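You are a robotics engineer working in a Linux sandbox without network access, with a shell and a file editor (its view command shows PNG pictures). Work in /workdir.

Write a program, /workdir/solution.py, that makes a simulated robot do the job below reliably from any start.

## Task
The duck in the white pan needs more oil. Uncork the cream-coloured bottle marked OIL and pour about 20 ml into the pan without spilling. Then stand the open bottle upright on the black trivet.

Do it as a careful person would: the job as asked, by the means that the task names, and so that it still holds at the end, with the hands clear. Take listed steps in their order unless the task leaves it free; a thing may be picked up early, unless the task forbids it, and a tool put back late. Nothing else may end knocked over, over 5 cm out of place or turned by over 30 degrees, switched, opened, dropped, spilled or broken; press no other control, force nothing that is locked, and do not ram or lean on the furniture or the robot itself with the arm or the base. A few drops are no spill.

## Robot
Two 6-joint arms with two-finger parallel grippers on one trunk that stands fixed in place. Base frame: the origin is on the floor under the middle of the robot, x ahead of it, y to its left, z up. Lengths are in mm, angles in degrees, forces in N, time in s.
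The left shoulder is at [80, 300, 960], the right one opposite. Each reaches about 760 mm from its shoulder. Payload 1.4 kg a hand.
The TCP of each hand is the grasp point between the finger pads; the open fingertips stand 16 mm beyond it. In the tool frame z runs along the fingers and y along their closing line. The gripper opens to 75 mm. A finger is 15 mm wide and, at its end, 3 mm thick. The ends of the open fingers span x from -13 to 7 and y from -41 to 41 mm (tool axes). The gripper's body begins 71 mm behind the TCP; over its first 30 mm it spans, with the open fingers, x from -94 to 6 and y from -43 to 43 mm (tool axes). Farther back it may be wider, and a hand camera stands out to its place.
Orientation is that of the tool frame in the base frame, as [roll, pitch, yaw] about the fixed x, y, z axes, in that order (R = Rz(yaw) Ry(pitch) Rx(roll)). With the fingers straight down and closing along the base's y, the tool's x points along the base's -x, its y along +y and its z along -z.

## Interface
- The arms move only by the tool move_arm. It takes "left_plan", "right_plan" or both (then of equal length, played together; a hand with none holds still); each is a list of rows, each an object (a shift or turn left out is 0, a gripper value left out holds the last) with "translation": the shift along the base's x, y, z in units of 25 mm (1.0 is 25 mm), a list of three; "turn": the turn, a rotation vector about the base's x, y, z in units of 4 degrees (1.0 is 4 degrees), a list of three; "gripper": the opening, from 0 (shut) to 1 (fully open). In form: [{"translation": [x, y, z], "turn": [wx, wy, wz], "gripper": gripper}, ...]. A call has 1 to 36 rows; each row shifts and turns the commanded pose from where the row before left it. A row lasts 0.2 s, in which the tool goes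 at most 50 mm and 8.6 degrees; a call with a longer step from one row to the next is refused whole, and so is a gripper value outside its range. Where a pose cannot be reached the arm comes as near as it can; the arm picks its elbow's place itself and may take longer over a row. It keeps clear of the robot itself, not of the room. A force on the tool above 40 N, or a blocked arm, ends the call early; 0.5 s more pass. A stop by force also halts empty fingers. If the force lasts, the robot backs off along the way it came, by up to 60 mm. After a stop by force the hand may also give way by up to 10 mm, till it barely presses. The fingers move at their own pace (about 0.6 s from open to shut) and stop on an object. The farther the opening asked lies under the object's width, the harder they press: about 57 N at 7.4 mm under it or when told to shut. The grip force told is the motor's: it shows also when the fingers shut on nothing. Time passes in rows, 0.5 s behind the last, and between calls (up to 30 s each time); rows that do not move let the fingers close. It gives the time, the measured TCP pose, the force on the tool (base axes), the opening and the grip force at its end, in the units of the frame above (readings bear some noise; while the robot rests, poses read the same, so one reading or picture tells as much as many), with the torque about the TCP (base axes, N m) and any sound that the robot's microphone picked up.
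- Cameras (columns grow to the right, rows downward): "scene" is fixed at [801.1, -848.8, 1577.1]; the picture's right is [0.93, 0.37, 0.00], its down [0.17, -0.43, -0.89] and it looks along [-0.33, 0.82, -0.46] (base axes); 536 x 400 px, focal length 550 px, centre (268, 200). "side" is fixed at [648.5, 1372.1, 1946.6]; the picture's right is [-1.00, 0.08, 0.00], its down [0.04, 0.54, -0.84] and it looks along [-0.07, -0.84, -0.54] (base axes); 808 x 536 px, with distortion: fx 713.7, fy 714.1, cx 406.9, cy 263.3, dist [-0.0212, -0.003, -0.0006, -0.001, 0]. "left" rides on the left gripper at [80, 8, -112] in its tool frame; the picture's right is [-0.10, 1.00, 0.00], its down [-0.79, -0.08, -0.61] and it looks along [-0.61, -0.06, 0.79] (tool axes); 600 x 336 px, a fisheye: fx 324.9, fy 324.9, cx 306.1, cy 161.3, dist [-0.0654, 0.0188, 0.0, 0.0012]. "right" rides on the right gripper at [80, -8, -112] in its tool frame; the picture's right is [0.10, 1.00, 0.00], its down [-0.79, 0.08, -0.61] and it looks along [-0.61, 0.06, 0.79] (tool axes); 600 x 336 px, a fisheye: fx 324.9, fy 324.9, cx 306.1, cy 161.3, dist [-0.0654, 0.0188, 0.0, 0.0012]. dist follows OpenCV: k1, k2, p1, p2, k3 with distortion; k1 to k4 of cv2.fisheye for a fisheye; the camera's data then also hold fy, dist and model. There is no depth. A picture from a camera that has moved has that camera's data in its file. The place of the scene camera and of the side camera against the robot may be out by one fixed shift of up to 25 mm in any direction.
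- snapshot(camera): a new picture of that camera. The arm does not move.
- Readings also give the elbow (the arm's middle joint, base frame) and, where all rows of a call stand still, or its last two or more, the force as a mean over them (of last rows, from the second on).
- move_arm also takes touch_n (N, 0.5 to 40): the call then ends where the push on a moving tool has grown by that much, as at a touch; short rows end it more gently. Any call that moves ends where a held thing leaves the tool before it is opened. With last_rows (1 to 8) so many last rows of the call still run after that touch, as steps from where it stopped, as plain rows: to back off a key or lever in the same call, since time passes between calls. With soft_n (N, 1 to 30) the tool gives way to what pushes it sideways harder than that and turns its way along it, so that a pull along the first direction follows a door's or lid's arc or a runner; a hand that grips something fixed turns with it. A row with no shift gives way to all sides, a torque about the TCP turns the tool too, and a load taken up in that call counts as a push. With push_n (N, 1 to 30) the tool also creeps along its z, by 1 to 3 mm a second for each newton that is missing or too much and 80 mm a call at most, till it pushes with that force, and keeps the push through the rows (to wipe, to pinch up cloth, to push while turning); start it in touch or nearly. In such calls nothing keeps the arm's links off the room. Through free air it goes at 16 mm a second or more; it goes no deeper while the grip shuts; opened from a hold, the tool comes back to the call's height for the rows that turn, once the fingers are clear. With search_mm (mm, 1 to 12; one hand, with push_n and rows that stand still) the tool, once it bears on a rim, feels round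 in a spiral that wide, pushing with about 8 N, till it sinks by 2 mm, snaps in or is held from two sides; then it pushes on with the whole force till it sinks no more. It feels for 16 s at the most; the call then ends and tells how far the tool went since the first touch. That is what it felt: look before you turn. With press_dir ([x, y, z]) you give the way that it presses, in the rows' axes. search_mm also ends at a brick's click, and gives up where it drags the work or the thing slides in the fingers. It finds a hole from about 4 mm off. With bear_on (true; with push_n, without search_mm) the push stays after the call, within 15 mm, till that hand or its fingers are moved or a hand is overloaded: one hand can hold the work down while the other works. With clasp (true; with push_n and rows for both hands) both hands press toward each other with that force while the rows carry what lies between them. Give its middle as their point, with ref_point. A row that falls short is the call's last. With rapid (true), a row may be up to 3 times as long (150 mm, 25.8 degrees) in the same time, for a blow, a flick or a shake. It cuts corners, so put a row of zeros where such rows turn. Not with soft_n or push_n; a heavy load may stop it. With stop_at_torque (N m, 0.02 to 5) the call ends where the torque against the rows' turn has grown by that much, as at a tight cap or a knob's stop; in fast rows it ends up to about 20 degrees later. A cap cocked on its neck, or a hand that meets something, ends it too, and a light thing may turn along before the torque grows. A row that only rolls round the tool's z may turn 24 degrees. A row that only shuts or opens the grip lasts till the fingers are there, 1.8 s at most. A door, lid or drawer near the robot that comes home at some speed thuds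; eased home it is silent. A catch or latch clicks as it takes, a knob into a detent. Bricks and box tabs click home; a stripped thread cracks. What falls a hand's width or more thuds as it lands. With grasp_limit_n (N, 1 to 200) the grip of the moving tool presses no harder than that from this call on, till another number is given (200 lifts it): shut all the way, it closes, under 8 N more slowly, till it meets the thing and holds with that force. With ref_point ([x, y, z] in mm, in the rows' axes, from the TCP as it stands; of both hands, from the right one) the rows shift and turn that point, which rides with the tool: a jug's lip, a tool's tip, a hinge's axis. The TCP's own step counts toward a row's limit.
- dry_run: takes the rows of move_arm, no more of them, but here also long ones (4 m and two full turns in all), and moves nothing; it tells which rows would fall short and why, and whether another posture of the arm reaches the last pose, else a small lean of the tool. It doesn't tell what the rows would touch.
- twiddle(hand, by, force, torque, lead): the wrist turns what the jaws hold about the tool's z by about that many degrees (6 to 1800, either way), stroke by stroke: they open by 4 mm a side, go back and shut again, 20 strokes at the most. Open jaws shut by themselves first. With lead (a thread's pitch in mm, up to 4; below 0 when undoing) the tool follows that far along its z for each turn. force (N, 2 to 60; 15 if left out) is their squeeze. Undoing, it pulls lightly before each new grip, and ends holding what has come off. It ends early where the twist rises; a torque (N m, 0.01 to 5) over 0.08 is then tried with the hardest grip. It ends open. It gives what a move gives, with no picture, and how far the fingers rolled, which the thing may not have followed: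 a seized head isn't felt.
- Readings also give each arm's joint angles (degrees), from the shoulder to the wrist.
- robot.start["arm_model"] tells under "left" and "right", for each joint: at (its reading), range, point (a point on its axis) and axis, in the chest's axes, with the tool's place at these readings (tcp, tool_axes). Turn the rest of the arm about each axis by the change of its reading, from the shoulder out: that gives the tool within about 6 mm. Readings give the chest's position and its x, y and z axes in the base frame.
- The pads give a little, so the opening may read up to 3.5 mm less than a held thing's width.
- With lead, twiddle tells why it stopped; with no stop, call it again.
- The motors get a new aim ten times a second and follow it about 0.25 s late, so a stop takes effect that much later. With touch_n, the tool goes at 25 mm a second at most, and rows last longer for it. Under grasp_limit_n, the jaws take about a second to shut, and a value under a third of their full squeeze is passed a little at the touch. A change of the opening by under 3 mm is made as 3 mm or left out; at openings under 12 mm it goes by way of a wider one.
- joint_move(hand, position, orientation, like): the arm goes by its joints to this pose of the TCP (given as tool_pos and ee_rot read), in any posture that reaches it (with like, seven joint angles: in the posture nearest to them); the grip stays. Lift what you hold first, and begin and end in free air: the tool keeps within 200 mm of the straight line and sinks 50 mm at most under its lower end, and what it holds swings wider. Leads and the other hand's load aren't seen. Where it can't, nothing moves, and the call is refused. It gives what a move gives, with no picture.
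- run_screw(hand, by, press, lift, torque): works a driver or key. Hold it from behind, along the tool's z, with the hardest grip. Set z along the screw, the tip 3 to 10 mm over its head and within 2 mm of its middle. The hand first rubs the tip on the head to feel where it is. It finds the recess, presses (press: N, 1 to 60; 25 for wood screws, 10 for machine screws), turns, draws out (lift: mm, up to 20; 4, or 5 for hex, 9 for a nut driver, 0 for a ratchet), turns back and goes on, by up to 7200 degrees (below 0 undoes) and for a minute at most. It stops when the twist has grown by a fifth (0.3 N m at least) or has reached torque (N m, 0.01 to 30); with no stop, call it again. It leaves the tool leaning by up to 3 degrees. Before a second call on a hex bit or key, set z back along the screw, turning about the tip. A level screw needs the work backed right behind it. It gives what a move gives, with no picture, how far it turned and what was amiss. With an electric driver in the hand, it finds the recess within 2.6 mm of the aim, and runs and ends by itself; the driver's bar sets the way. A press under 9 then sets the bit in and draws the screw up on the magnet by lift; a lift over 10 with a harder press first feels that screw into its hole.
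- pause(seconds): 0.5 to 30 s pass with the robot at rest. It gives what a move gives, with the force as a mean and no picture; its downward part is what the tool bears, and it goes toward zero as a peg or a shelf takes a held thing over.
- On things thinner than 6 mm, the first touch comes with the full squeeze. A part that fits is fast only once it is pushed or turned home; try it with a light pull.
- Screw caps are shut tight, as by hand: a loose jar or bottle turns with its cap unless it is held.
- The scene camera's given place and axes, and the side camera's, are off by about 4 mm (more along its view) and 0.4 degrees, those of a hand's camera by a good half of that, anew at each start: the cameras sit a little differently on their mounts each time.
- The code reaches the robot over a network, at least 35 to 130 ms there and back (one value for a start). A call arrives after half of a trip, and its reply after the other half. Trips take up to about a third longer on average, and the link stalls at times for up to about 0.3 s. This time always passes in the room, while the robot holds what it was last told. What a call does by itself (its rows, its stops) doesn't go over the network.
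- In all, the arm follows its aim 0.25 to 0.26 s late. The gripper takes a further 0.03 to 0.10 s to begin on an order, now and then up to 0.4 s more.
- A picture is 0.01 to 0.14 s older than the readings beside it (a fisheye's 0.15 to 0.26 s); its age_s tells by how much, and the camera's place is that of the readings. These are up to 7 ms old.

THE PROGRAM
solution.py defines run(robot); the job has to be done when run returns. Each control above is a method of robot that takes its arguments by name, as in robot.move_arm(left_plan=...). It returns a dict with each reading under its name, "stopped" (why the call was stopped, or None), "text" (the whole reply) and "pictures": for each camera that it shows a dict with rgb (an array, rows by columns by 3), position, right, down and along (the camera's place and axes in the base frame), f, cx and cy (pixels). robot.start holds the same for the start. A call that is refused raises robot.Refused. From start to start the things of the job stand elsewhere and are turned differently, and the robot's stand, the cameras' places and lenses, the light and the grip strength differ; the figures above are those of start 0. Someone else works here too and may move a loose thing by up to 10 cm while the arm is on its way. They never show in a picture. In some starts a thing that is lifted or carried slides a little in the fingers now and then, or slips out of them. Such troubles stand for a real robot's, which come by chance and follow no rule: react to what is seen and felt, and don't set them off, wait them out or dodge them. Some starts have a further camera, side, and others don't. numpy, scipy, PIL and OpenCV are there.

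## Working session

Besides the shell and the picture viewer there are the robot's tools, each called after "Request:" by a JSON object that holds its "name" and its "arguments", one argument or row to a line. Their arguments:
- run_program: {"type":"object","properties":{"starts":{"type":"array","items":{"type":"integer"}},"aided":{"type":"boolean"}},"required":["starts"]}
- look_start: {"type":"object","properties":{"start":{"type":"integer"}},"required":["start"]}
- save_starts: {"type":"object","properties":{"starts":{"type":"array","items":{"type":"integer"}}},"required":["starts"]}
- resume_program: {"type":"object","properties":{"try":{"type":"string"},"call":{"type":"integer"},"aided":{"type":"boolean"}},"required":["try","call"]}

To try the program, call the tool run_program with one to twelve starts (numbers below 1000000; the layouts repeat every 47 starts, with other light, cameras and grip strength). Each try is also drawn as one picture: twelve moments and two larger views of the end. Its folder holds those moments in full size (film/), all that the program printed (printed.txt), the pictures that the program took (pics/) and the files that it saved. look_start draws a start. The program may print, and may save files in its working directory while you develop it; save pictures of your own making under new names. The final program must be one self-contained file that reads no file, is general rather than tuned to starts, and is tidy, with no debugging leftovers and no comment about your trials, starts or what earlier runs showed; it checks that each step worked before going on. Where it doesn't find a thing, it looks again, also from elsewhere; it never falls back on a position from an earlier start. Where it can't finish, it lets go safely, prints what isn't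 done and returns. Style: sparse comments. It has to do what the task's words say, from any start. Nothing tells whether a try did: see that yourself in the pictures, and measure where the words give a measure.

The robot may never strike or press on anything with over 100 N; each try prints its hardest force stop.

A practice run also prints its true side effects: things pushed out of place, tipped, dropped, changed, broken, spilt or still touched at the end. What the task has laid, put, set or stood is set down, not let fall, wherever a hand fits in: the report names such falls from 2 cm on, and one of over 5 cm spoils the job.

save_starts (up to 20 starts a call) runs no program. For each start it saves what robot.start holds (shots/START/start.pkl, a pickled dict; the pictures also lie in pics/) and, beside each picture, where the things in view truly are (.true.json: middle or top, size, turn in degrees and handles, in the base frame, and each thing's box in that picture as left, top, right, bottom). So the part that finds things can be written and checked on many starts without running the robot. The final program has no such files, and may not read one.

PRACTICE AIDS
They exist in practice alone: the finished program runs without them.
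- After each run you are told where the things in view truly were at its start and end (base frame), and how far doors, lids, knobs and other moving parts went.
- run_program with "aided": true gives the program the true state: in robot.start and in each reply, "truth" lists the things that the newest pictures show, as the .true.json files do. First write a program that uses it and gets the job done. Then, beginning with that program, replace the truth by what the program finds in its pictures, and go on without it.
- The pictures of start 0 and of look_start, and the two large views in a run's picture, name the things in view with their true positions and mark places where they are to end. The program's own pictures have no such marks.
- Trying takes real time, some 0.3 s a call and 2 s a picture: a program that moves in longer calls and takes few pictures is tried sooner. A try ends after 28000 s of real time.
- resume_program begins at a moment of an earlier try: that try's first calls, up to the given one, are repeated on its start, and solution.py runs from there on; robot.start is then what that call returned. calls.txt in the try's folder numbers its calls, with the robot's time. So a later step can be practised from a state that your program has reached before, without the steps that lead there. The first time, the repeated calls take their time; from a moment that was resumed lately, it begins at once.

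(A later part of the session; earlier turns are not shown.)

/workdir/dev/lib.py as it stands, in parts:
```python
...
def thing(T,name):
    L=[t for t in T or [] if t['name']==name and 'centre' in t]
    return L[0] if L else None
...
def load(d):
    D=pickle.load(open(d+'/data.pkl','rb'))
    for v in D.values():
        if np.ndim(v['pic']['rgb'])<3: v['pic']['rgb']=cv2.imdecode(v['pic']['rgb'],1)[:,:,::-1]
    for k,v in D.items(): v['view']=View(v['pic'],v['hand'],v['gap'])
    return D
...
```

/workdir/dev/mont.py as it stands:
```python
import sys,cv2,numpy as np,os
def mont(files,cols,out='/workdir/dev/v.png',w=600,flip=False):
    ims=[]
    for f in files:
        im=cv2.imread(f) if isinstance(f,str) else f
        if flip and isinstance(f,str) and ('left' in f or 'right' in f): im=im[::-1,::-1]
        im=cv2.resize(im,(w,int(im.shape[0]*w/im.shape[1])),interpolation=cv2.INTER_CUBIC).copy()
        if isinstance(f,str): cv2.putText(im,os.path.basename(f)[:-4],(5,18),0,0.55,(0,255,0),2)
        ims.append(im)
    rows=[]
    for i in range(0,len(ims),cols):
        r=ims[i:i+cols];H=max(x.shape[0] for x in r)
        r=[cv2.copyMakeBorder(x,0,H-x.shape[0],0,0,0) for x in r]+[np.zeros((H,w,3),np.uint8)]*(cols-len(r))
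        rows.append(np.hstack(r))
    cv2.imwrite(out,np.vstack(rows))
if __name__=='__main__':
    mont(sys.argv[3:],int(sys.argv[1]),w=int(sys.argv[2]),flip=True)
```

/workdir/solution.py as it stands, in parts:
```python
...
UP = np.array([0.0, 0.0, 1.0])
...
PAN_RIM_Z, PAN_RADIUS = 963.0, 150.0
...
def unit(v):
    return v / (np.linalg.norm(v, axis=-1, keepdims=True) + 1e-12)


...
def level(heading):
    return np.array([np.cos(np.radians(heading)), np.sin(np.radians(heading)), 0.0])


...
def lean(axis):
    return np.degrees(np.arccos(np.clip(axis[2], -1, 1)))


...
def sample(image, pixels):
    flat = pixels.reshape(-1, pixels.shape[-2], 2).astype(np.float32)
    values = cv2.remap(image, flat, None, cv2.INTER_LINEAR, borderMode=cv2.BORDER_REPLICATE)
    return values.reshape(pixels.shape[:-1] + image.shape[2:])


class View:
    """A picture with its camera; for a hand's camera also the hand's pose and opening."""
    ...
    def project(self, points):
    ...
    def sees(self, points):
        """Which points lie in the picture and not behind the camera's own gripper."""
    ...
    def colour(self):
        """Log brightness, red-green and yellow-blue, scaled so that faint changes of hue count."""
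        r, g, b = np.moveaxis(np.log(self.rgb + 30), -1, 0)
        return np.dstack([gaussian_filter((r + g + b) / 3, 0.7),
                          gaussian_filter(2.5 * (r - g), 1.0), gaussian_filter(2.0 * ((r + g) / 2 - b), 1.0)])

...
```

View /workdir/dev/v.png

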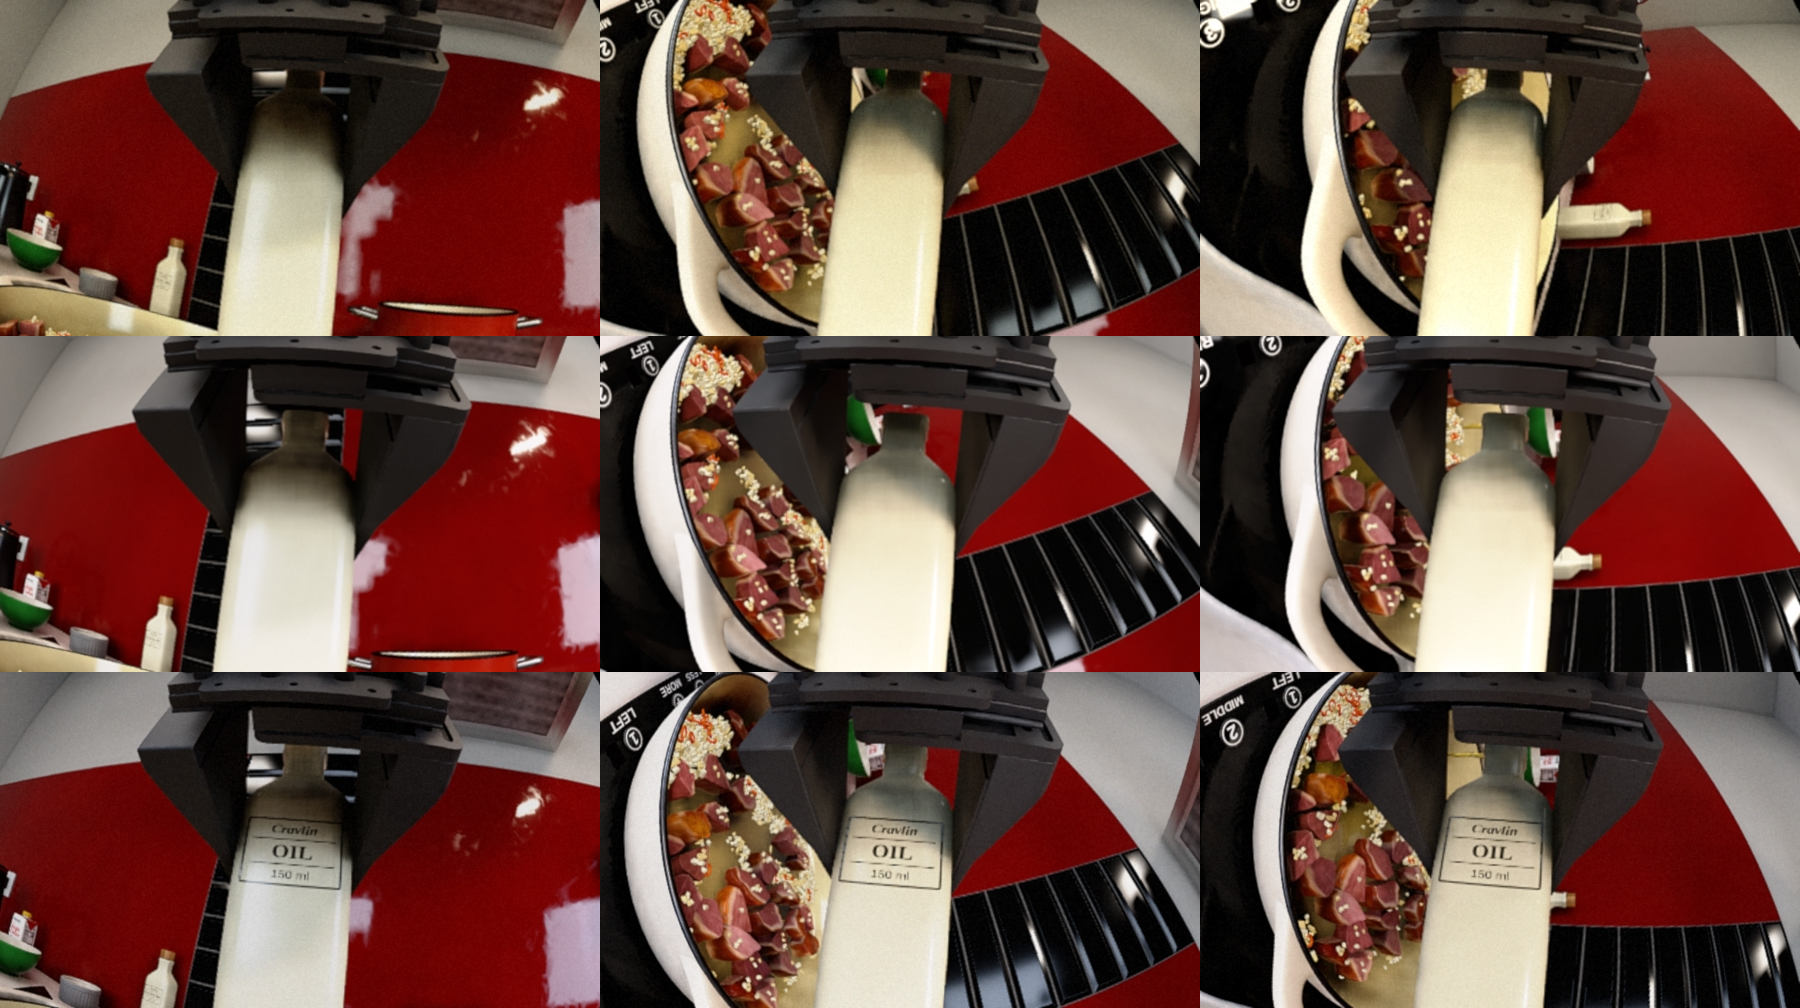

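```bash
cd /workdir && grep -n "" runs/042_start20/calls.txt | sed -n '100,125p' | cut -c1-160; grep -n "> dose" runs/042_start20/log.txt; python - <<'EOF'
import json,glob,collections
C=collections.Counter()
for d in sorted(glob.glob('/workdir/shots/*'),key=lambda s:int(s.split('/')[-1])):
    for f in glob.glob(d+'/pics/*.true.json'):
        T=json.load(open(f)); T=T if isinstance(T,list) else T.get('things',T)
        p=[t for t in T if t['name']=='shallow casserole pan']
        if p: C.setdefault(tuple(p[0]['centre'][:2]),[]).append(int(d.split('/')[-1])); break
for k in sorted(C): print(k,C[k])
EOF
```

```text
100:100 110.0 s move_arm
101:101 110.0 s snapshot
102:102 110.2 s snapshot
103:103 110.3 s snapshot
104:104 110.4 s snapshot
105:105 110.5 s snapshot
106:106 111.7 s move_arm
107:107 111.8 s snapshot
108:108 111.8 s snapshot
109:109 112.0 s snapshot
110:110 112.1 s snapshot
111:111 112.2 s snapshot
112:112 113.4 s move_arm
113:113 113.4 s snapshot
114:114 113.6 s snapshot
115:115 113.7 s snapshot
116:116 113.8 s snapshot
117:117 113.9 s snapshot
118:118 115.1 s move_arm
119:119 115.2 s snapshot
120:120 115.3 s snapshot
121:121 115.4 s snapshot
122:122 115.5 s snapshot
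123:123 115.6 s snapshot
124:124 116.8 s move_arm
125:125 116.9 s snapshot
163: 102.5 > dose
(770.0, -160.0) [11, 13, 14, 17, 20, 24, 30, 32]
(770.0, -110.0) [1, 21, 22, 23]
(770.0, -60.0) [0, 2, 3, 5, 6, 10, 12, 16, 18, 26, 27, 34, 35, 36, 37, 38, 39]
(770.0, -10.0) [19, 25, 28, 29]
(770.0, 40.0) [4, 8]
(820.0, -210.0) [7, 9, 15, 31, 33]
```

```bash
cd /workdir && sed -n '84,94p' runs/042_start20/calls.txt; cat > dev/exp.py <<'EOF'
import numpy as np, cv2
from scipy.spatial.transform import Rotation as Ro
np.set_printoptions(precision=1,suppress=True)
def run(robot):
    S={}
    def look(c='right'):
        x=robot.snapshot(camera=c); S['x']=x
        for t in x.get('truth') or []:
            if 'centre' in t and 'duck' not in t['name']: S[t['name']]=t
        return x
    def axes(): return Ro.from_euler('xyz',S['x']['right_ee_rot'],degrees=True).as_matrix()
    def move(shift=(0,0,0),turn=(0,0,0),n=2):
        row={'translation':(np.array(shift)/25/n).tolist(),'turn':(np.array(turn)/4/n).tolist()}
        S['x']=x=robot.move_arm(right_plan=[row]*n+[{'translation':[0,0,0]}])
        if x['stopped']: print(x['stopped'])
    def roll(a): move(turn=-a*axes()[:,2],n=max(1,int(abs(a)/5)+1))
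    def lip():
        look(); R=axes(); u=R@[-0.97,0,-0.243]
        return np.array(S['oil bottle']['centre'])+76*u-[770,-160,0], np.degrees(np.arccos(u[2]))
    roll(8)
    for i in range(3):
        p,t=lip(); e=np.array(TARGET)-p
        if np.linalg.norm(e)<5: break
        move(e,n=5)
    for a in (90,91.4): roll(a-lip()[1])
    robot.pause(seconds=2)
    roll(94.8-lip()[1]); roll(94.8-lip()[1]); print('lip',lip(),S['oil bottle']['tilt'])
    robot.pause(seconds=5)
    roll(-30); move((0,0,50),n=3); roll(-60); move((-230,-120,30),n=12)
    t0=S['x']['t']; ims=[]
    for i in range(5):
        x=look('side'); pic=x['pictures']['side']
        s=np.arange(160,-160,-1.0); P=np.dstack(np.broadcast_arrays(770+s[:,None],-160+s[None],925.))-pic['position']
        uv=np.dstack([P@pic['right'],P@pic['down']])/(P@pic['along'])[...,None]*pic['f']+[pic['cx'],pic['cy']]
        ims.append(cv2.remap(np.asarray(pic['rgb'])[:,:,2::-1].astype(np.uint8),uv.astype(np.float32),None,cv2.INTER_CUBIC))
        if i<4:
            x=robot.pause(seconds=15); print(round(x['t']-t0),[l for l in x['text'].split('\n') if 'heard' in l],end=' ')
    cv2.imwrite('pan.png',np.hstack(ims))
    g=[cv2.GaussianBlur(np.log(im[...,2]+30.)-np.log(im[...,1]+30.),(0,0),2) for im in ims]
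    print('changed',[int((abs((a-np.median(a))-(g[0]-np.median(g[0])))>0.17).sum()) for a in g[1:]])
EOF
cat > dev/exp.sh <<'EOF'
#!/bin/bash
cd /workdir; (cat dev/exp.py; echo "TARGET=($1,$2,${3:-1025})") > solution.py
EOF
chmod +x dev/exp.sh; dev/exp.sh -15 35
```

```text
84 104.8 s snapshot
85 104.9 s snapshot
86 105.0 s snapshot
87 105.2 s snapshot
88 106.4 s move_arm
89 106.4 s snapshot
90 106.5 s snapshot
91 106.6 s snapshot
92 106.8 s snapshot
93 106.9 s snapshot
94 108.1 s move_arm
```

```bash
cd /workdir && sed -n '70,84p' runs/042_start20/calls.txt
```

```text
70 93.7 s snapshot
71 93.8 s snapshot
72 95.2 s move_arm
73 96.2 s move_arm
74 101.0 s move_arm
75 102.5 s move_arm
76 102.6 s snapshot
77 102.9 s snapshot
78 103.0 s snapshot
79 103.1 s snapshot
80 103.3 s snapshot
81 103.4 s snapshot
82 104.7 s move_arm
83 104.7 s snapshot
84 104.8 s snapshot
```

Request:
{"name": "resume_program", "arguments": {
  "try": "042_start20",
  "call": 82,
  "aided": true
}}

```text
start 20: the program crashed; ended at 105 s after 0 calls; force stops 0; side effects: oil tipped; oil is still touched; picture: runs/043_start20/film.png
truly, at the start (base frame, mm): oil bottle middle [399.0, -190.0, 976.0], turned -111.0 degrees; shallow casserole pan middle [770.0, -160.0, 934.0], turned -90.0 degrees; trivet top [448.0, 140.0, 918.0], turned -170.0 degrees; trivet middle [448.0, 140.0, 909.0], turned -170.0 degrees; cork stopper middle [399.0, -190.0, 1055.0], turned -111.0 degrees; top drawer unit drawer middle [640.0, 300.0, 777.0], slid to 0.0 (shut 0.0, open 635.0); steel mixing bowl middle [715.0, 350.0, 950.0], turned -90.0 degrees; right zone key middle [624.0, -300.0, 905.0], slid to -0.0 (shut 0.0, open 2.0)
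truly, at the end (base frame, mm): oil bottle middle [721.0, -256.0, 1042.0], turned -38.0 degrees; shallow casserole pan middle [770.0, -160.0, 934.0], turned -90.0 degrees; trivet top [448.0, 140.0, 918.0], turned -170.0 degrees; duck piece middle [704.0, -258.0, 924.0], turned -90.0 degrees; duck piece middle [720.0, -268.0, 921.0], turned -90.0 degrees; duck piece middle [728.0, -244.0, 922.0], turned -90.0 degrees; duck piece middle [680.0, -240.0, 921.0], turned -90.0 degrees; duck piece middle [704.0, -220.0, 920.0], turned -90.0 degrees; duck piece middle [760.0, -249.0, 925.0], turned -90.0 degrees; duck piece middle [690.0, -204.0, 923.0], turned -90.0 degrees; duck piece middle [761.0, -220.0, 918.0], turned -90.0 degrees; duck piece middle [774.0, -274.0, 924.0], turned -90.0 degrees; duck piece middle [665.0, -186.0, 921.0], turned -90.0 degrees; duck piece middle [709.0, -173.0, 918.0], turned -90.0 degrees; duck piece middle [792.0, -250.0, 919.0], turned -90.0 degrees; duck piece middle [765.0, -192.0, 922.0], turned -90.0 degrees
truly, parts that move: top drawer unit drawer slides from 0 (shut) to 635 (open) mm: 0 at the start, 0 to 0 on the way, 0 at the end; right zone key slides from 0 (shut) to 2 (open) mm: -0 at the start, -0 to -0 on the way, -0 at the end; middle zone key slides from 0 (shut) to 2 (open) mm: -0 at the start, -0 to -0 on the way, -0 at the end; left zone key slides from 0 (shut) to 2 (open) mm: -0 at the start, -0 to -0 on the way, -0 at the end; plus key slides from 0 (shut) to 2 (open) mm: -0 at the start, -0 to -0 on the way, -0 at the end; minus key slides from 0 (shut) to 2 (open) mm: -0 at the start, -0 to -0 on the way, -0 at the end; hob power key slides from 0 (shut) to 2 (open) mm: -0 at the start, -0 to -0 on the way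, -0 at the end
Traceback (most recent call last):
  File "solution.py", line 20, in run
    roll(8)
    ~~~~^^^
  File "solution.py", line 16, in roll
    def roll(a): move(turn=-a*axes()[:,2],n=max(1,int(abs(a)/5)+1))
                              ~~~~^^
  File "solution.py", line 11, in axes
    def axes(): return Ro.from_euler('xyz',S['x']['right_ee_rot'],degrees=True).as_matrix()
                                           ~^^^^^
KeyError: 'x'
```

```bash
cd /workdir && sed -i 's/^    roll(8)/    look(); roll(8)/' dev/exp.py && dev/exp.sh -15 35
```

```text
(no output)
```

Request:
{"name": "resume_program", "arguments": {
  "try": "042_start20",
  "call": 82,
  "aided": true
}}

```text
start 20: the program crashed; ended at 105 s after 1 calls; force stops 0; side effects: oil tipped; oil is still touched; picture: runs/044_start20/film.png
truly, at the start (base frame, mm): oil bottle middle [399.0, -190.0, 976.0], turned -111.0 degrees; shallow casserole pan middle [770.0, -160.0, 934.0], turned -90.0 degrees; trivet top [448.0, 140.0, 918.0], turned -170.0 degrees; trivet middle [448.0, 140.0, 909.0], turned -170.0 degrees; cork stopper middle [399.0, -190.0, 1055.0], turned -111.0 degrees; top drawer unit drawer middle [640.0, 300.0, 777.0], slid to 0.0 (shut 0.0, open 635.0); steel mixing bowl middle [715.0, 350.0, 950.0], turned -90.0 degrees; right zone key middle [624.0, -300.0, 905.0], slid to -0.0 (shut 0.0, open 2.0)
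truly, at the end (base frame, mm): oil bottle middle [721.0, -256.0, 1042.0], turned -38.0 degrees; shallow casserole pan middle [770.0, -160.0, 934.0], turned -90.0 degrees; trivet top [448.0, 140.0, 918.0], turned -170.0 degrees; duck piece middle [704.0, -258.0, 924.0], turned -90.0 degrees; duck piece middle [728.0, -244.0, 922.0], turned -90.0 degrees; duck piece middle [680.0, -240.0, 921.0], turned -90.0 degrees; duck piece middle [704.0, -220.0, 920.0], turned -90.0 degrees; duck piece middle [760.0, -249.0, 925.0], turned -90.0 degrees; duck piece middle [690.0, -204.0, 923.0], turned -90.0 degrees; duck piece middle [761.0, -220.0, 918.0], turned -90.0 degrees; duck piece middle [774.0, -274.0, 924.0], turned -90.0 degrees; duck piece middle [665.0, -186.0, 921.0], turned -90.0 degrees; duck piece middle [709.0, -173.0, 918.0], turned -90.0 degrees; duck piece middle [792.0, -250.0, 919.0], turned -90.0 degrees; duck piece middle [765.0, -192.0, 922.0], turned -90.0 degrees; duck piece middle [788.0, -205.0, 924.0], turned -90.0 degrees
truly, parts that move: top drawer unit drawer slides from 0 (shut) to 635 (open) mm: 0 at the start, 0 to 0 on the way, 0 at the end; right zone key slides from 0 (shut) to 2 (open) mm: -0 at the start, -0 to -0 on the way, -0 at the end
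Traceback (most recent call last):
  File "solution.py", line 20, in run
    look(); roll(8)
            ~~~~^^^
  File "solution.py", line 16, in roll
    def roll(a): move(turn=-a*axes()[:,2],n=max(1,int(abs(a)/5)+1))
                              ~~~~^^
  File "solution.py", line 11, in axes
    def axes(): return Ro.from_euler('xyz',S['x']['right_ee_rot'],degrees=True).as_matrix()
                                           ~~~~~~^^^^^^^^^^^^^^^^
KeyError: 'right_ee_rot'
```

```bash
cd /workdir && sed -i "s/^    look(); roll(8)/    S['x']=robot.pause(seconds=0.5); roll(8)/; s/x=robot.snapshot(camera=c); S\['x'\]=x/x=robot.snapshot(camera=c)/" dev/exp.py && dev/exp.sh -15 35
```

```text
(no output)
```

Request:
{"name": "resume_program", "arguments": {
  "try": "042_start20",
  "call": 82,
  "aided": true
}}

```text
start 20: the program ran to its end; ended at 193 s after 31 calls; force stops 0; side effects: oil tipped; oil is still touched; picture: runs/045_start20/film.png
truly, at the start (base frame, mm): oil bottle middle [399.0, -190.0, 976.0], turned -111.0 degrees; shallow casserole pan middle [770.0, -160.0, 934.0], turned -90.0 degrees; trivet top [448.0, 140.0, 918.0], turned -170.0 degrees; trivet middle [448.0, 140.0, 909.0], turned -170.0 degrees; cork stopper middle [399.0, -190.0, 1055.0], turned -111.0 degrees; top drawer unit drawer middle [640.0, 300.0, 777.0], slid to 0.0 (shut 0.0, open 635.0); steel mixing bowl middle [715.0, 350.0, 950.0], turned -90.0 degrees; right zone key middle [624.0, -300.0, 905.0], slid to -0.0 (shut 0.0, open 2.0)
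truly, at the end (base frame, mm): oil bottle middle [550.0, -310.0, 1087.0], turned -66.0 degrees; shallow casserole pan middle [770.0, -160.0, 934.0], turned -90.0 degrees; trivet top [448.0, 140.0, 918.0], turned -170.0 degrees; right zone key middle [624.0, -300.0, 905.0], slid to -0.0 (shut 0.0, open 2.0); middle zone key middle [624.0, -245.0, 905.0], slid to -0.0 (shut 0.0, open 2.0); duck piece middle [680.0, -240.0, 921.0], turned -90.0 degrees; left zone key middle [624.0, -190.0, 905.0], slid to -0.0 (shut 0.0, open 2.0); duck piece middle [703.0, -258.0, 924.0], turned -90.0 degrees; duck piece middle [665.0, -186.0, 921.0], turned -90.0 degrees; duck piece middle [690.0, -204.0, 923.0], turned -90.0 degrees; duck piece middle [720.0, -268.0, 921.0], turned -90.0 degrees; duck piece middle [704.0, -220.0, 920.0], turned -90.0 degrees; duck piece middle [728.0, -244.0, 922.0], turned -90.0 degrees; duck piece middle [685.0, -157.0, 919.0], turned -90.0 degrees; plus key middle [624.0, -125.0, 905.0], slid to -0.0 (shut 0.0, open 2.0); duck piece middle [709.0, -173.0, 918.0], turned -90.0 degrees
truly, parts that move: top drawer unit drawer slides from 0 (shut) to 635 (open) mm: 0 at the start, 0 to 0 on the way, 0 at the end; right zone key slides from 0 (shut) to 2 (open) mm: -0 at the start, -0 to -0 on the way, -0 at the end; middle zone key slides from 0 (shut) to 2 (open) mm: -0 at the start, -0 to -0 on the way, -0 at the end; plus key slides from 0 (shut) to 2 (open) mm: -0 at the start, -0 to -0 on the way, -0 at the end; left zone key slides from 0 (shut) to 2 (open) mm: -0 at the start, -0 to -0 on the way, -0 at the end
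lip (array([ -15.8,   35. , 1015.7]), np.float64(94.74552177308286)) 93
16 [] 31 [] 47 [] 62 [] changed [0, 0, 0, 6]
```

```bash
cd /workdir && ls -la --time-style=full-iso runs/045_start20 runs/045_start20/pics | head -50; cat runs/045_start20/calls.txt | tail -32 | tr '\n' ';'; ls -ld --time-style=full-iso runs/04*
```

```text
runs/045_start20:
total 2356
drwxr-xr-x  4 agent agent    4096 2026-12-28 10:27:17.426520260 +0000 .
drwxr-xr-x 91 agent agent    4096 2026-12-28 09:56:40.330442774 +0000 ..
-rw-r--r--  1 agent agent    2163 1970-01-01 00:00:00.000000000 +0000 calls.txt
drwxr-xr-x  2 agent agent    4096 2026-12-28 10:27:17.414520259 +0000 film
-rw-r--r--  1 agent agent 1389372 1970-01-01 00:00:00.000000000 +0000 film.png
-rw-r--r--  1 agent agent  990672 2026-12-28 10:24:27.814513106 +0000 pan.png
drwxr-xr-x  2 agent agent    4096 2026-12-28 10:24:27.773723231 +0000 pics
-rw-r--r--  1 agent agent     117 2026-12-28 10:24:27.826513107 +0000 printed.txt
-rw-r--r--  1 agent agent    2192 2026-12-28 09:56:40.337318349 +0000 solution.py

runs/045_start20/pics:
total 5956
drwxr-xr-x 2 agent agent   4096 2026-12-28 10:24:27.773723231 +0000 .
drwxr-xr-x 4 agent agent   4096 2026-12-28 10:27:17.426520260 +0000 ..
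-rw-r--r-- 1 agent agent    271 1970-01-01 00:00:00.000000000 +0000 104_right.json
-rw-r--r-- 1 agent agent 323713 1970-01-01 00:00:00.000000000 +0000 104_right.png
-rw-r--r-- 1 agent agent    272 1970-01-01 00:00:00.000000000 +0000 106_right.json
-rw-r--r-- 1 agent agent 333469 1970-01-01 00:00:00.000000000 +0000 106_right.png
-rw-r--r-- 1 agent agent    272 1970-01-01 00:00:00.000000000 +0000 109_right.json
-rw-r--r-- 1 agent agent 332851 1970-01-01 00:00:00.000000000 +0000 109_right.png
-rw-r--r-- 1 agent agent    272 1970-01-01 00:00:00.000000000 +0000 110_right.json
-rw-r--r-- 1 agent agent 332465 1970-01-01 00:00:00.000000000 +0000 110_right.png
-rw-r--r-- 1 agent agent    271 1970-01-01 00:00:00.000000000 +0000 112_right.json
-rw-r--r-- 1 agent agent 332205 1970-01-01 00:00:00.000000000 +0000 112_right.png
-rw-r--r-- 1 agent agent    272 1970-01-01 00:00:00.000000000 +0000 115_right.json
-rw-r--r-- 1 agent agent 333749 1970-01-01 00:00:00.000000000 +0000 115_right.png
-rw-r--r-- 1 agent agent    274 1970-01-01 00:00:00.000000000 +0000 118_right.json
-rw-r--r-- 1 agent agent 333174 1970-01-01 00:00:00.000000000 +0000 118_right.png
-rw-r--r-- 1 agent agent    273 1970-01-01 00:00:00.000000000 +0000 120_right.json
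-rw-r--r-- 1 agent agent 334096 1970-01-01 00:00:00.000000000 +0000 120_right.png
-rw-r--r-- 1 agent agent    274 1970-01-01 00:00:00.000000000 +0000 128_side.json
-rw-r--r-- 1 agent agent 671185 1970-01-01 00:00:00.000000000 +0000 128_side.png
-rw-r--r-- 1 agent agent    274 1970-01-01 00:00:00.000000000 +0000 131_side.json
-rw-r--r-- 1 agent agent 671208 1970-01-01 00:00:00.000000000 +0000 131_side.png
-rw-r--r-- 1 agent agent    274 1970-01-01 00:00:00.000000000 +0000 134_side.json
-rw-r--r-- 1 agent agent 670734 1970-01-01 00:00:00.000000000 +0000 134_side.png
-rw-r--r-- 1 agent agent    274 1970-01-01 00:00:00.000000000 +0000 137_side.json
-rw-r--r-- 1 agent agent 671116 1970-01-01 00:00:00.000000000 +0000 137_side.png
-rw-r--r-- 1 agent agent    274 1970-01-01 00:00:00.000000000 +0000 140_side.json
-rw-r--r-- 1 agent agent 670659 1970-01-01 00:00:00.000000000 +0000 140_side.png
82 104.7 s move_arm;83 105.7 s pause;84 106.9 s move_arm;85 106.9 s snapshot;86 108.7 s move_arm;87 108.8 s snapshot;88 110.5 s move_arm;89 110.6 s snapshot;90 110.7 s snapshot;91 111.6 s move_arm;92 111.7 s snapshot;93 112.7 s move_arm;94 115.2 s pause;95 115.3 s snapshot;96 116.4 s move_arm;97 116.5 s snapshot;98 117.5 s move_arm;99 117.5 s snapshot;100 123.1 s pause;101 125.2 s move_arm;102 126.4 s move_arm;103 127.6 s move_arm;104 130.7 s move_arm;105 130.8 s snapshot;106 146.3 s pause;107 146.4 s snapshot;108 162.0 s pause;109 162.0 s snapshot;110 177.6 s pause;111 177.7 s snapshot;112 193.2 s pause;113 193.3 s snapshot;drwxr-xr-x 4 agent agent 4096 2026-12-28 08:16:41.078189736 +0000 runs/040_start10
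drwxr-xr-x 4 agent agent 4096 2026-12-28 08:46:10.402264363 +0000 runs/041_start10
drwxr-xr-x 4 agent agent 4096 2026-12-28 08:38:43.458245512 +0000 runs/041_start15
drwxr-xr-x 4 agent agent 4096 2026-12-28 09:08:53.138321841 +0000 runs/041_start19
drwxr-xr-x 4 agent agent 4096 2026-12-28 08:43:24.950257385 +0000 runs/041_start20
drwxr-xr-x 4 agent agent 4096 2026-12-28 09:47:32.586419671 +0000 runs/042_start10
drwxr-xr-x 4 agent agent 4096 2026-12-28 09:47:28.762419510 +0000 runs/042_start19
drwxr-xr-x 4 agent agent 4096 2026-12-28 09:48:15.138421466 +0000 runs/042_start20
drwxr-xr-x 4 agent agent 4096 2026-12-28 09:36:04.302390641 +0000 runs/042_start22
drwxr-xr-x 3 agent agent 4096 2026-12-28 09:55:27.102439686 +0000 runs/043_start20
drwxr-xr-x 4 agent agent 4096 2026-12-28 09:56:18.114441837 +0000 runs/044_start20
drwxr-xr-x 4 agent agent 4096 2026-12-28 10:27:17.426520260 +0000 runs/045_start20
```

View /workdir/runs/045_start20/pan.png

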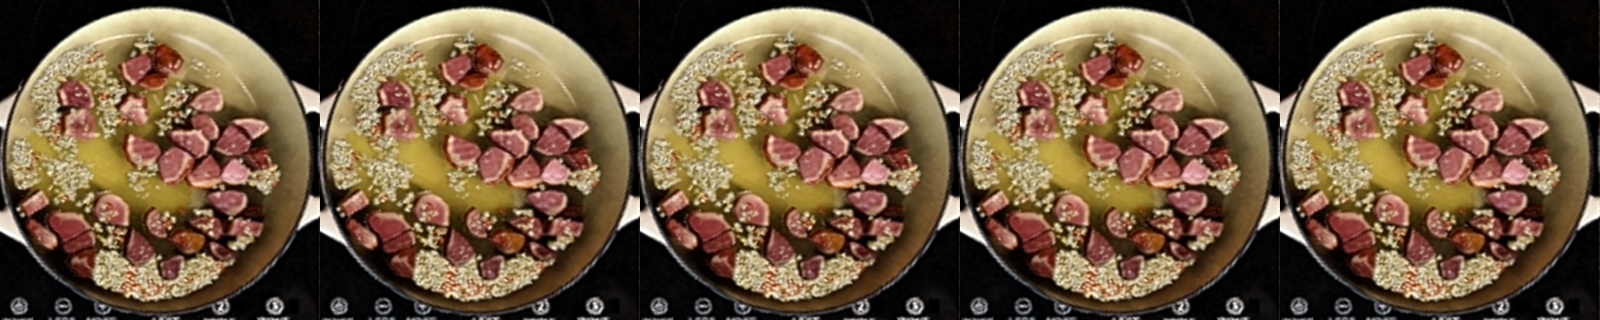

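```bash
cd /workdir/dev && cat > t34.py <<'EOF'
from lib import *
for run,pan in (('041_start19',(770,-10)),('042_start19',(770,-10)),('041_start20',(770,-160)),('042_start20',(770,-160)),('042_start10',(770,-60)),('041_start10',(770,-60)),('042_start22',(770,-110))):
    D=pickle.load(open('/workdir/runs/%s/data.pkl'%run,'rb'))
    base=[]; t0=min(v['t'] for v in D.values() if 'first' in v); last=None; n=0
    print(run,'pour watches',t0,max(v['t'] for v in D.values() if 'first' in v))
    for k,v in D.items():
        P=[np.r_[np.array(t['centre'])-[*pan,0],t['yaw'],t['tilt']] for t in v['truth'] or [] if 'duck' in t['name'] and 'centre' in t]
        moved=[tuple(int(x) for x in p) for p in P if abs(p[3]+90)>2 or p[4]>2]
        if moved and moved!=last and n<4: print('   %.1f'%v['t'],moved[:7]); n+=1
        if moved: last=moved
EOF
python t34.py; grep flicker ../runs/041_start19/log.txt | tail -17 | head -3 | cut -c1-100
```

```text
041_start19 pour watches 145.5 237.8
   233.6 [(-51, -107, 925, -81, 20), (-42, -83, 923, -89, 3), (-9, -60, 920, -91, 8), (-79, -45, 929, -73, 48)]
   235.7 [(-27, -100, 945, -135, 41), (-1, -80, 929, -57, 12), (-66, -89, 925, -105, 116), (7, -110, 921, -143, 88), (-89, -75, 930, -100, 19), (25, -89, 920, -86, 3), (-73, -45, 921, 113, 145)]
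   235.7 [(-12, -88, 925, -142, 21), (7, -110, 921, -146, 89), (-59, -78, 926, -102, 161), (-9, -62, 927, 65, 103), (25, -88, 921, -85, 10), (-92, -68, 923, -115, 69), (-68, -44, 918, 114, 146)]
   235.7 [(-9, -85, 928, -66, 90), (7, -110, 921, -146, 89), (-58, -74, 926, -99, 166), (25, -89, 922, -86, 5), (-16, -53, 921, 177, 145), (-90, -70, 925, -133, 80), (18, -46, 924, -86, 0)]
042_start19 pour watches 147.2 206.9
   217.1 [(-67, -86, 927, 109, 169), (-83, -62, 922, -120, 32), (-6, -93, 926, -75, 4), (-45, -52, 927, 117, 89), (-5, -62, 920, -94, 8), (-68, -29, 921, -116, 172), (-105, -26, 922, -97, 3)]
   217.1 [(-79, -83, 925, 33, 33), (-12, -98, 927, -76, 8), (-83, -60, 922, -122, 32), (-10, -72, 926, -124, 56), (-67, -31, 920, -135, 176), (-43, -35, 925, 155, 94), (-102, -27, 922, -99, 5)]
   220.9 [(-81, 7, 920, -83, 2), (-99, -25, 922, 169, 81), (-47, -13, 926, 126, 89), (-87, -76, 921, -147, 98)]
   224.0 [(-79, 20, 926, -50, 79), (-91, -35, 921, -127, 103), (-52, -5, 925, 74, 121), (-8, 47, 916, 69, 149)]
041_start20 pour watches 182.3 241.5
   95.5 [(-72, 103, 924, -90, 4)]
   251.7 [(-34, -54, 931, -13, 112), (-69, -61, 922, -54, 91), (-89, -79, 921, -86, 0), (-38, -89, 922, -102, 0), (-10, -92, 925, -87, 0), (-79, -29, 922, 142, 92), (0, -65, 918, -106, 0)]
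   251.7 [(-71, -61, 923, -54, 85), (-89, -79, 921, -86, 0), (-22, -45, 924, -129, 89), (-38, -89, 922, -102, 0), (-11, -92, 925, -85, 0), (-84, -24, 920, 131, 84), (0, -65, 918, -106, 0)]
   255.7 [(-72, 103, 924, -90, 5), (-99, 62, 924, -92, 7)]
042_start20 pour watches 102.5 154.1
   40.2 [(-72, 103, 924, -90, 4)]
   164.2 [(-66, -92, 922, -102, 91), (-91, -67, 922, -32, 87), (-60, -55, 920, -114, 0), (-48, -108, 921, -102, 0), (-39, -85, 922, -87, 0), (-97, -37, 921, 75, 90), (-81, -7, 927, -58, 96)]
   164.2 [(-65, -91, 920, -106, 93), (-90, -67, 922, -31, 83), (-60, -55, 920, -114, 0), (-47, -109, 921, -103, 0), (-39, -85, 922, -86, 0), (-97, -37, 921, 70, 87), (-81, -9, 928, -62, 92)]
   168.3 [(-72, 103, 924, -90, 5)]
042_start10 pour watches 97.4 169.0
   182.8 [(-72, 103, 924, -91, 5), (-103, -31, 920, 148, 160)]
   187.0 [(-72, 103, 924, -91, 5), (-112, -31, 926, -105, 25), (-80, 4, 921, -89, 4), (-90, -27, 919, 156, 153)]
   193.4 [(-72, 103, 924, -91, 5), (-103, -24, 923, -96, 13), (-83, -17, 920, -176, 154), (-60, 8, 921, -87, 2)]
   200.6 [(-101, -23, 922, -91, 7), (-80, -14, 920, 167, 160), (-76, 4, 923, -76, 105), (-72, 103, 924, -91, 6), (-87, -69, 922, -150, 20)]
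041_start10 pour watches 139.7 234.8
   249.6 [(-72, 103, 924, -91, 5)]
042_start22 pour watches 111.0 170.5
   184.4 [(-72, 103, 924, -90, 5)]
 202.8   flicker 169 t  tilt 86.2 [0, 0, 0, 0] true [748.0, -137.0, 1033.0] 84 read [ 747.3 -137.2 1
 204.8   flicker 174 t  tilt 86.6 [1, 0, 1, 1] true [748.0, -137.0, 1033.0] 85 read [ 747.3 -137.4 1
 206.8   flicker 179 t  tilt 87.3 [3, 6, 7, 8] true [748.0, -136.0, 1033.0] 85 read [ 747.7 -137.1 1
```

```bash
cd /workdir && python dev/mont.py 3 600 runs/045_start20/pics/{104,109,120}_right.png
```

```text
(no output)
```

View /workdir/dev/v.png

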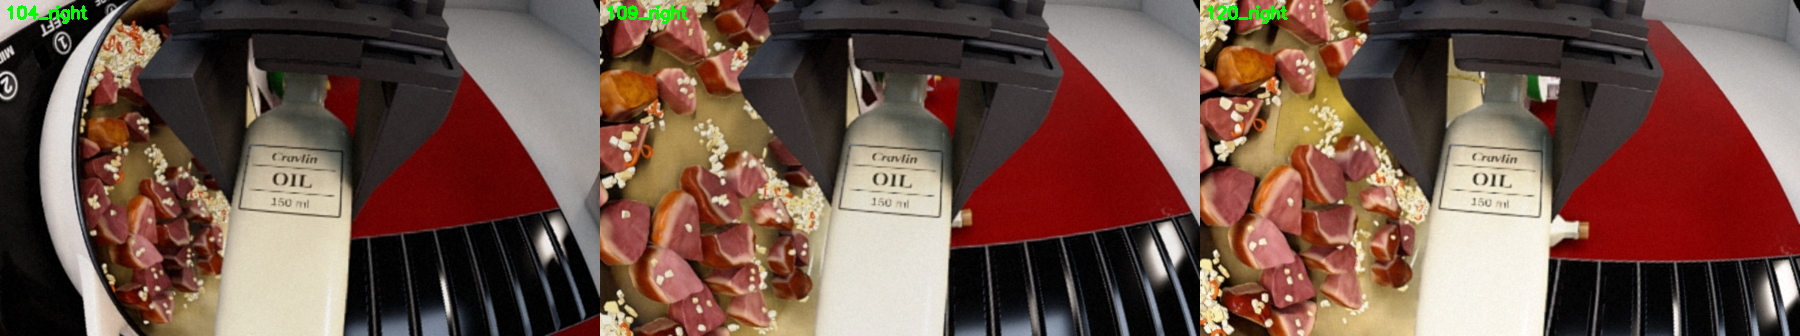

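```bash
cd /workdir/dev && cat > t35.py <<'EOF'
from lib import *
import re
out=[]
for d in sorted(glob.glob('/workdir/runs/0[34]*')):
    if not os.path.exists(d+'/log.txt') or not os.path.exists(d+'/data.pkl'): continue
    L=open(d+'/log.txt').read()
    if 'flicker' not in L or '_find_pan' in open(d+'/solution.py').read(): continue
    D=pickle.load(open(d+'/data.pkl','rb'))
    pan=[thing(v['truth'],'shallow casserole pan') for v in D.values()]; pan=[p for p in pan if p]
    if not pan: continue
    F=sorted(set(v['first'] for v in D.values() if 'first' in v))
    seen=[c[2][1] for v in D.values() for c in v['calls'] if c[0]=='find_pan' and c[2][0]>0.7]
    for f in F[:1]+F[6:7]:
        v=D[f]; tb=thing(v['truth'],'oil bottle')
        if not tb: continue
        pic=dict(v['pic'],rgb=cv2.imdecode(v['pic']['rgb'],1)[:,:,::-1] if np.ndim(v['pic']['rgb'])<3 else v['pic']['rgb'])
        out.append(dict(name=os.path.basename(d)+':%d'%f,pic=pic,hand=v['hand'],gap=v['gap'],bottle=v['bottle'],tb=tb,pan=np.r_[pan[0]['centre'][:2],963.],guess=np.mean(seen[:2],0)))
pickle.dump(out,open('rims.pkl','wb')); print(len(out))
EOF
python t35.py; cat > t36.py <<'EOF'
from lib import *
exec(open('rim.py').read())
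ims=[];E=[];G=[]
for r in pickle.load(open('rims.pkl','rb')):
    view=View(r['pic'],r['hand'],r['gap']); c=r['bottle'][0]+76*r['bottle'][1][:,2]
    want=r['pan']-r['tb']['centre']+c
    t=time.time(); s,p=measure_rim(view,r['guess']+[0,0,15])
    E.append(p-want); G.append(r['guess']-want)
    print(r['name'],'%.2f'%s,'err',p-want,'fixed',r['guess']-want,'tilt %.0f true %s'%(lean(r['bottle'][1][:,2]),r['tb']['tilt']),'%.1fs'%(time.time()-t))
    im=view.rgb[:,:,::-1].astype(np.uint8).copy()
    for q,col in ((p,(0,255,0)),(want,(255,0,255))):
        for u in view.project(q+PAN_RADIUS*np.array([level(a) for a in range(0,360,4)])): cv2.circle(im,tuple(int(x) for x in u),1,col,-1)
    ims.append(im[::-1,::-1][:,:300])
print(np.mean(E,0),np.std(E,0),np.mean(G,0),np.std(G,0))
mont(ims[::2],6,w=300)
EOF
cat > rim.py <<'EOF'
def measure_rim(view, guess):
    """The middle of the pan's rim from close by, where its dark edge meets the white outside."""
    spokes = np.array([level(angle) for angle in range(0, 360, 4)])
    spokes = spokes[spokes @ unit(view.eye - guess) > 0.3]
    for step, count in ((5, 12), (1.5, 5)):
        places = guess + step * np.array(list(product(range(-count, count + 1), repeat=3)))
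        points = places[:, None] + PAN_RADIUS * spokes
        edge, wall = (sample(view.colour[..., 0], view.project(points + out * (spokes - UP))) for out in (0, 3))
        score = (np.tanh(wall - edge) * view.sees(points)).mean(-1)
        guess = places[score.argmax()]
    return score.max(), guess
EOF
python t36.py
```

```text
34
032_start0:21 0.34 err [ 29.5  30.6 -39.8] fixed [0.  7.6 9.7] tilt 73 true 73 0.4s
032_start0:45 0.33 err [ 29.3  27.  -36.3] fixed [-0.2  7.5  9.7] tilt 75 true 76 0.3s
032_start11:20 0.31 err [ 13.5  14.7 -24.2] fixed [ 3.5  6.2 -0.7] tilt 74 true 74 0.3s
032_start11:44 0.35 err [ 8.6  5.6 -8.8] fixed [ 3.6  7.1 -0.3] tilt 77 true 76 0.3s
032_start6:24 0.35 err [  6.1  10.5 -14. ] fixed [ -2.4   2.5 -22.5] tilt 75 true 73 0.4s
032_start6:48 0.36 err [  7.5  12.2 -17.7] fixed [ -2.5   2.2 -22.7] tilt 77 true 75 0.3s
034_start15:39 0.35 err [ 21.9  33.6 -60.3] fixed [ 10.4  12.1 -22.3] tilt 76 true 77 0.3s
034_start15:69 0.35 err [ 20.5  28.6 -51.2] fixed [ 10.5  11.6 -22.2] tilt 79 true 80 0.4s
034_start7:19 0.38 err [ 17.8  44.7 -56.4] fixed [  4.8  -0.3 -19.9] tilt 80 true 76 0.3s
034_start7:49 0.37 err [ 45.6  17.9 -53.4] fixed [  5.6  -0.6 -19.9] tilt 82 true 79 0.3s
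036_start10:38 0.38 err [  7.1   6.  -11.5] fixed [ 18.6  -4.5 -32.5] tilt 77 true 74 0.3s
036_start10:68 0.39 err [-0.4  0.4  0.4] fixed [ 18.6  -4.1 -32.1] tilt 80 true 77 0.3s
036_start15:20 0.37 err [ 13.   27.4 -36.8] fixed [  4.5  16.9 -21.3] tilt 75 true 75 0.3s
036_start15:50 0.36 err [ 17.1  40.7 -58.9] fixed [  3.6  18.7 -21.4] tilt 77 true 77 0.3s
036_start18:21 0.40 err [  3.   13.2 -17.3] fixed [-18.5   1.2  -8.8] tilt 74 true 73 0.3s
036_start18:51 0.41 err [ 2.2  4.4 -7.6] fixed [-17.8   0.9  -9.1] tilt 77 true 76 0.3s
036_start21:18 0.40 err [-3.8 -0.4  0.1] fixed [ -0.8 -10.4  -7.9] tilt 75 true 72 0.3s
036_start21:48 0.42 err [-2.3 -0.7 -1.5] fixed [ -0.8 -10.7  -8. ] tilt 77 true 75 0.3s
041_start10:30 0.46 err [ 3.3  3.  -6.8] fixed [ 18.3  -5.5 -33.3] tilt 75 true 73 0.4s
041_start10:60 0.43 err [  6.4   8.7 -13. ] fixed [ 17.9  -4.8 -31. ] tilt 77 true 74 0.4s
041_start15:30 0.38 err [ 14.6  24.1 -27.2] fixed [  4.6  17.6 -20.7] tilt 73 true 73 0.3s
041_start15:60 0.37 err [ 14.3  23.2 -27.5] fixed [  4.3  17.7 -20.5] tilt 75 true 75 0.3s
041_start19:29 0.43 err [ 5.7  5.9 -7.8] fixed [ -0.8 -19.1 -12.8] tilt 74 true 72 0.3s
041_start19:59 0.42 err [ 7.1  6.1 -9.3] fixed [ -0.9 -18.9 -12.8] tilt 76 true 74 0.3s
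041_start20:42 0.37 err [ 3.4  0.1 -1.4] fixed [-7.1  9.6  6.1] tilt 76 true 74 0.3s
041_start20:72 0.35 err [ 6.7  1.7 -4.6] fixed [-6.8  9.7  5.9] tilt 79 true 77 0.4s
042_start10:20 0.46 err [ 4.2  3.4 -6.5] fixed [ 19.2  -5.1 -33. ] tilt 77 true 75 0.4s
042_start10:50 0.47 err [ 4.5  4.6 -8.5] fixed [ 18.5  -4.9 -31. ] tilt 79 true 77 0.4s
042_start19:29 0.46 err [ 1.6  4.4 -4.7] fixed [ -1.4 -17.1 -11.7] tilt 74 true 73 0.3s
042_start19:59 0.45 err [ 1.4  4.4 -4.7] fixed [ -1.6 -17.1 -11.7] tilt 76 true 75 0.4s
042_start20:20 0.39 err [ 5.4 -1.5 -7. ] fixed [-8.1  6.5  5.5] tilt 78 true 76 0.3s
042_start20:50 0.38 err [ 4.  -5.3 -1.3] fixed [-8.   7.7  6.2] tilt 81 true 79 0.4s
042_start22:20 0.41 err [  6.8  11.3 -12.5] fixed [ 13.3   4.3 -15. ] tilt 70 true 72 0.4s
042_start22:50 0.43 err [  7.   10.1 -11.9] fixed [ 14.    4.1 -14.4] tilt 73 true 75 0.4s
[  9.8  12.4 -19.1] [10.1 12.7 18.5] [  3.4   1.4 -14. ] [ 9.9 10.4 13. ]
```

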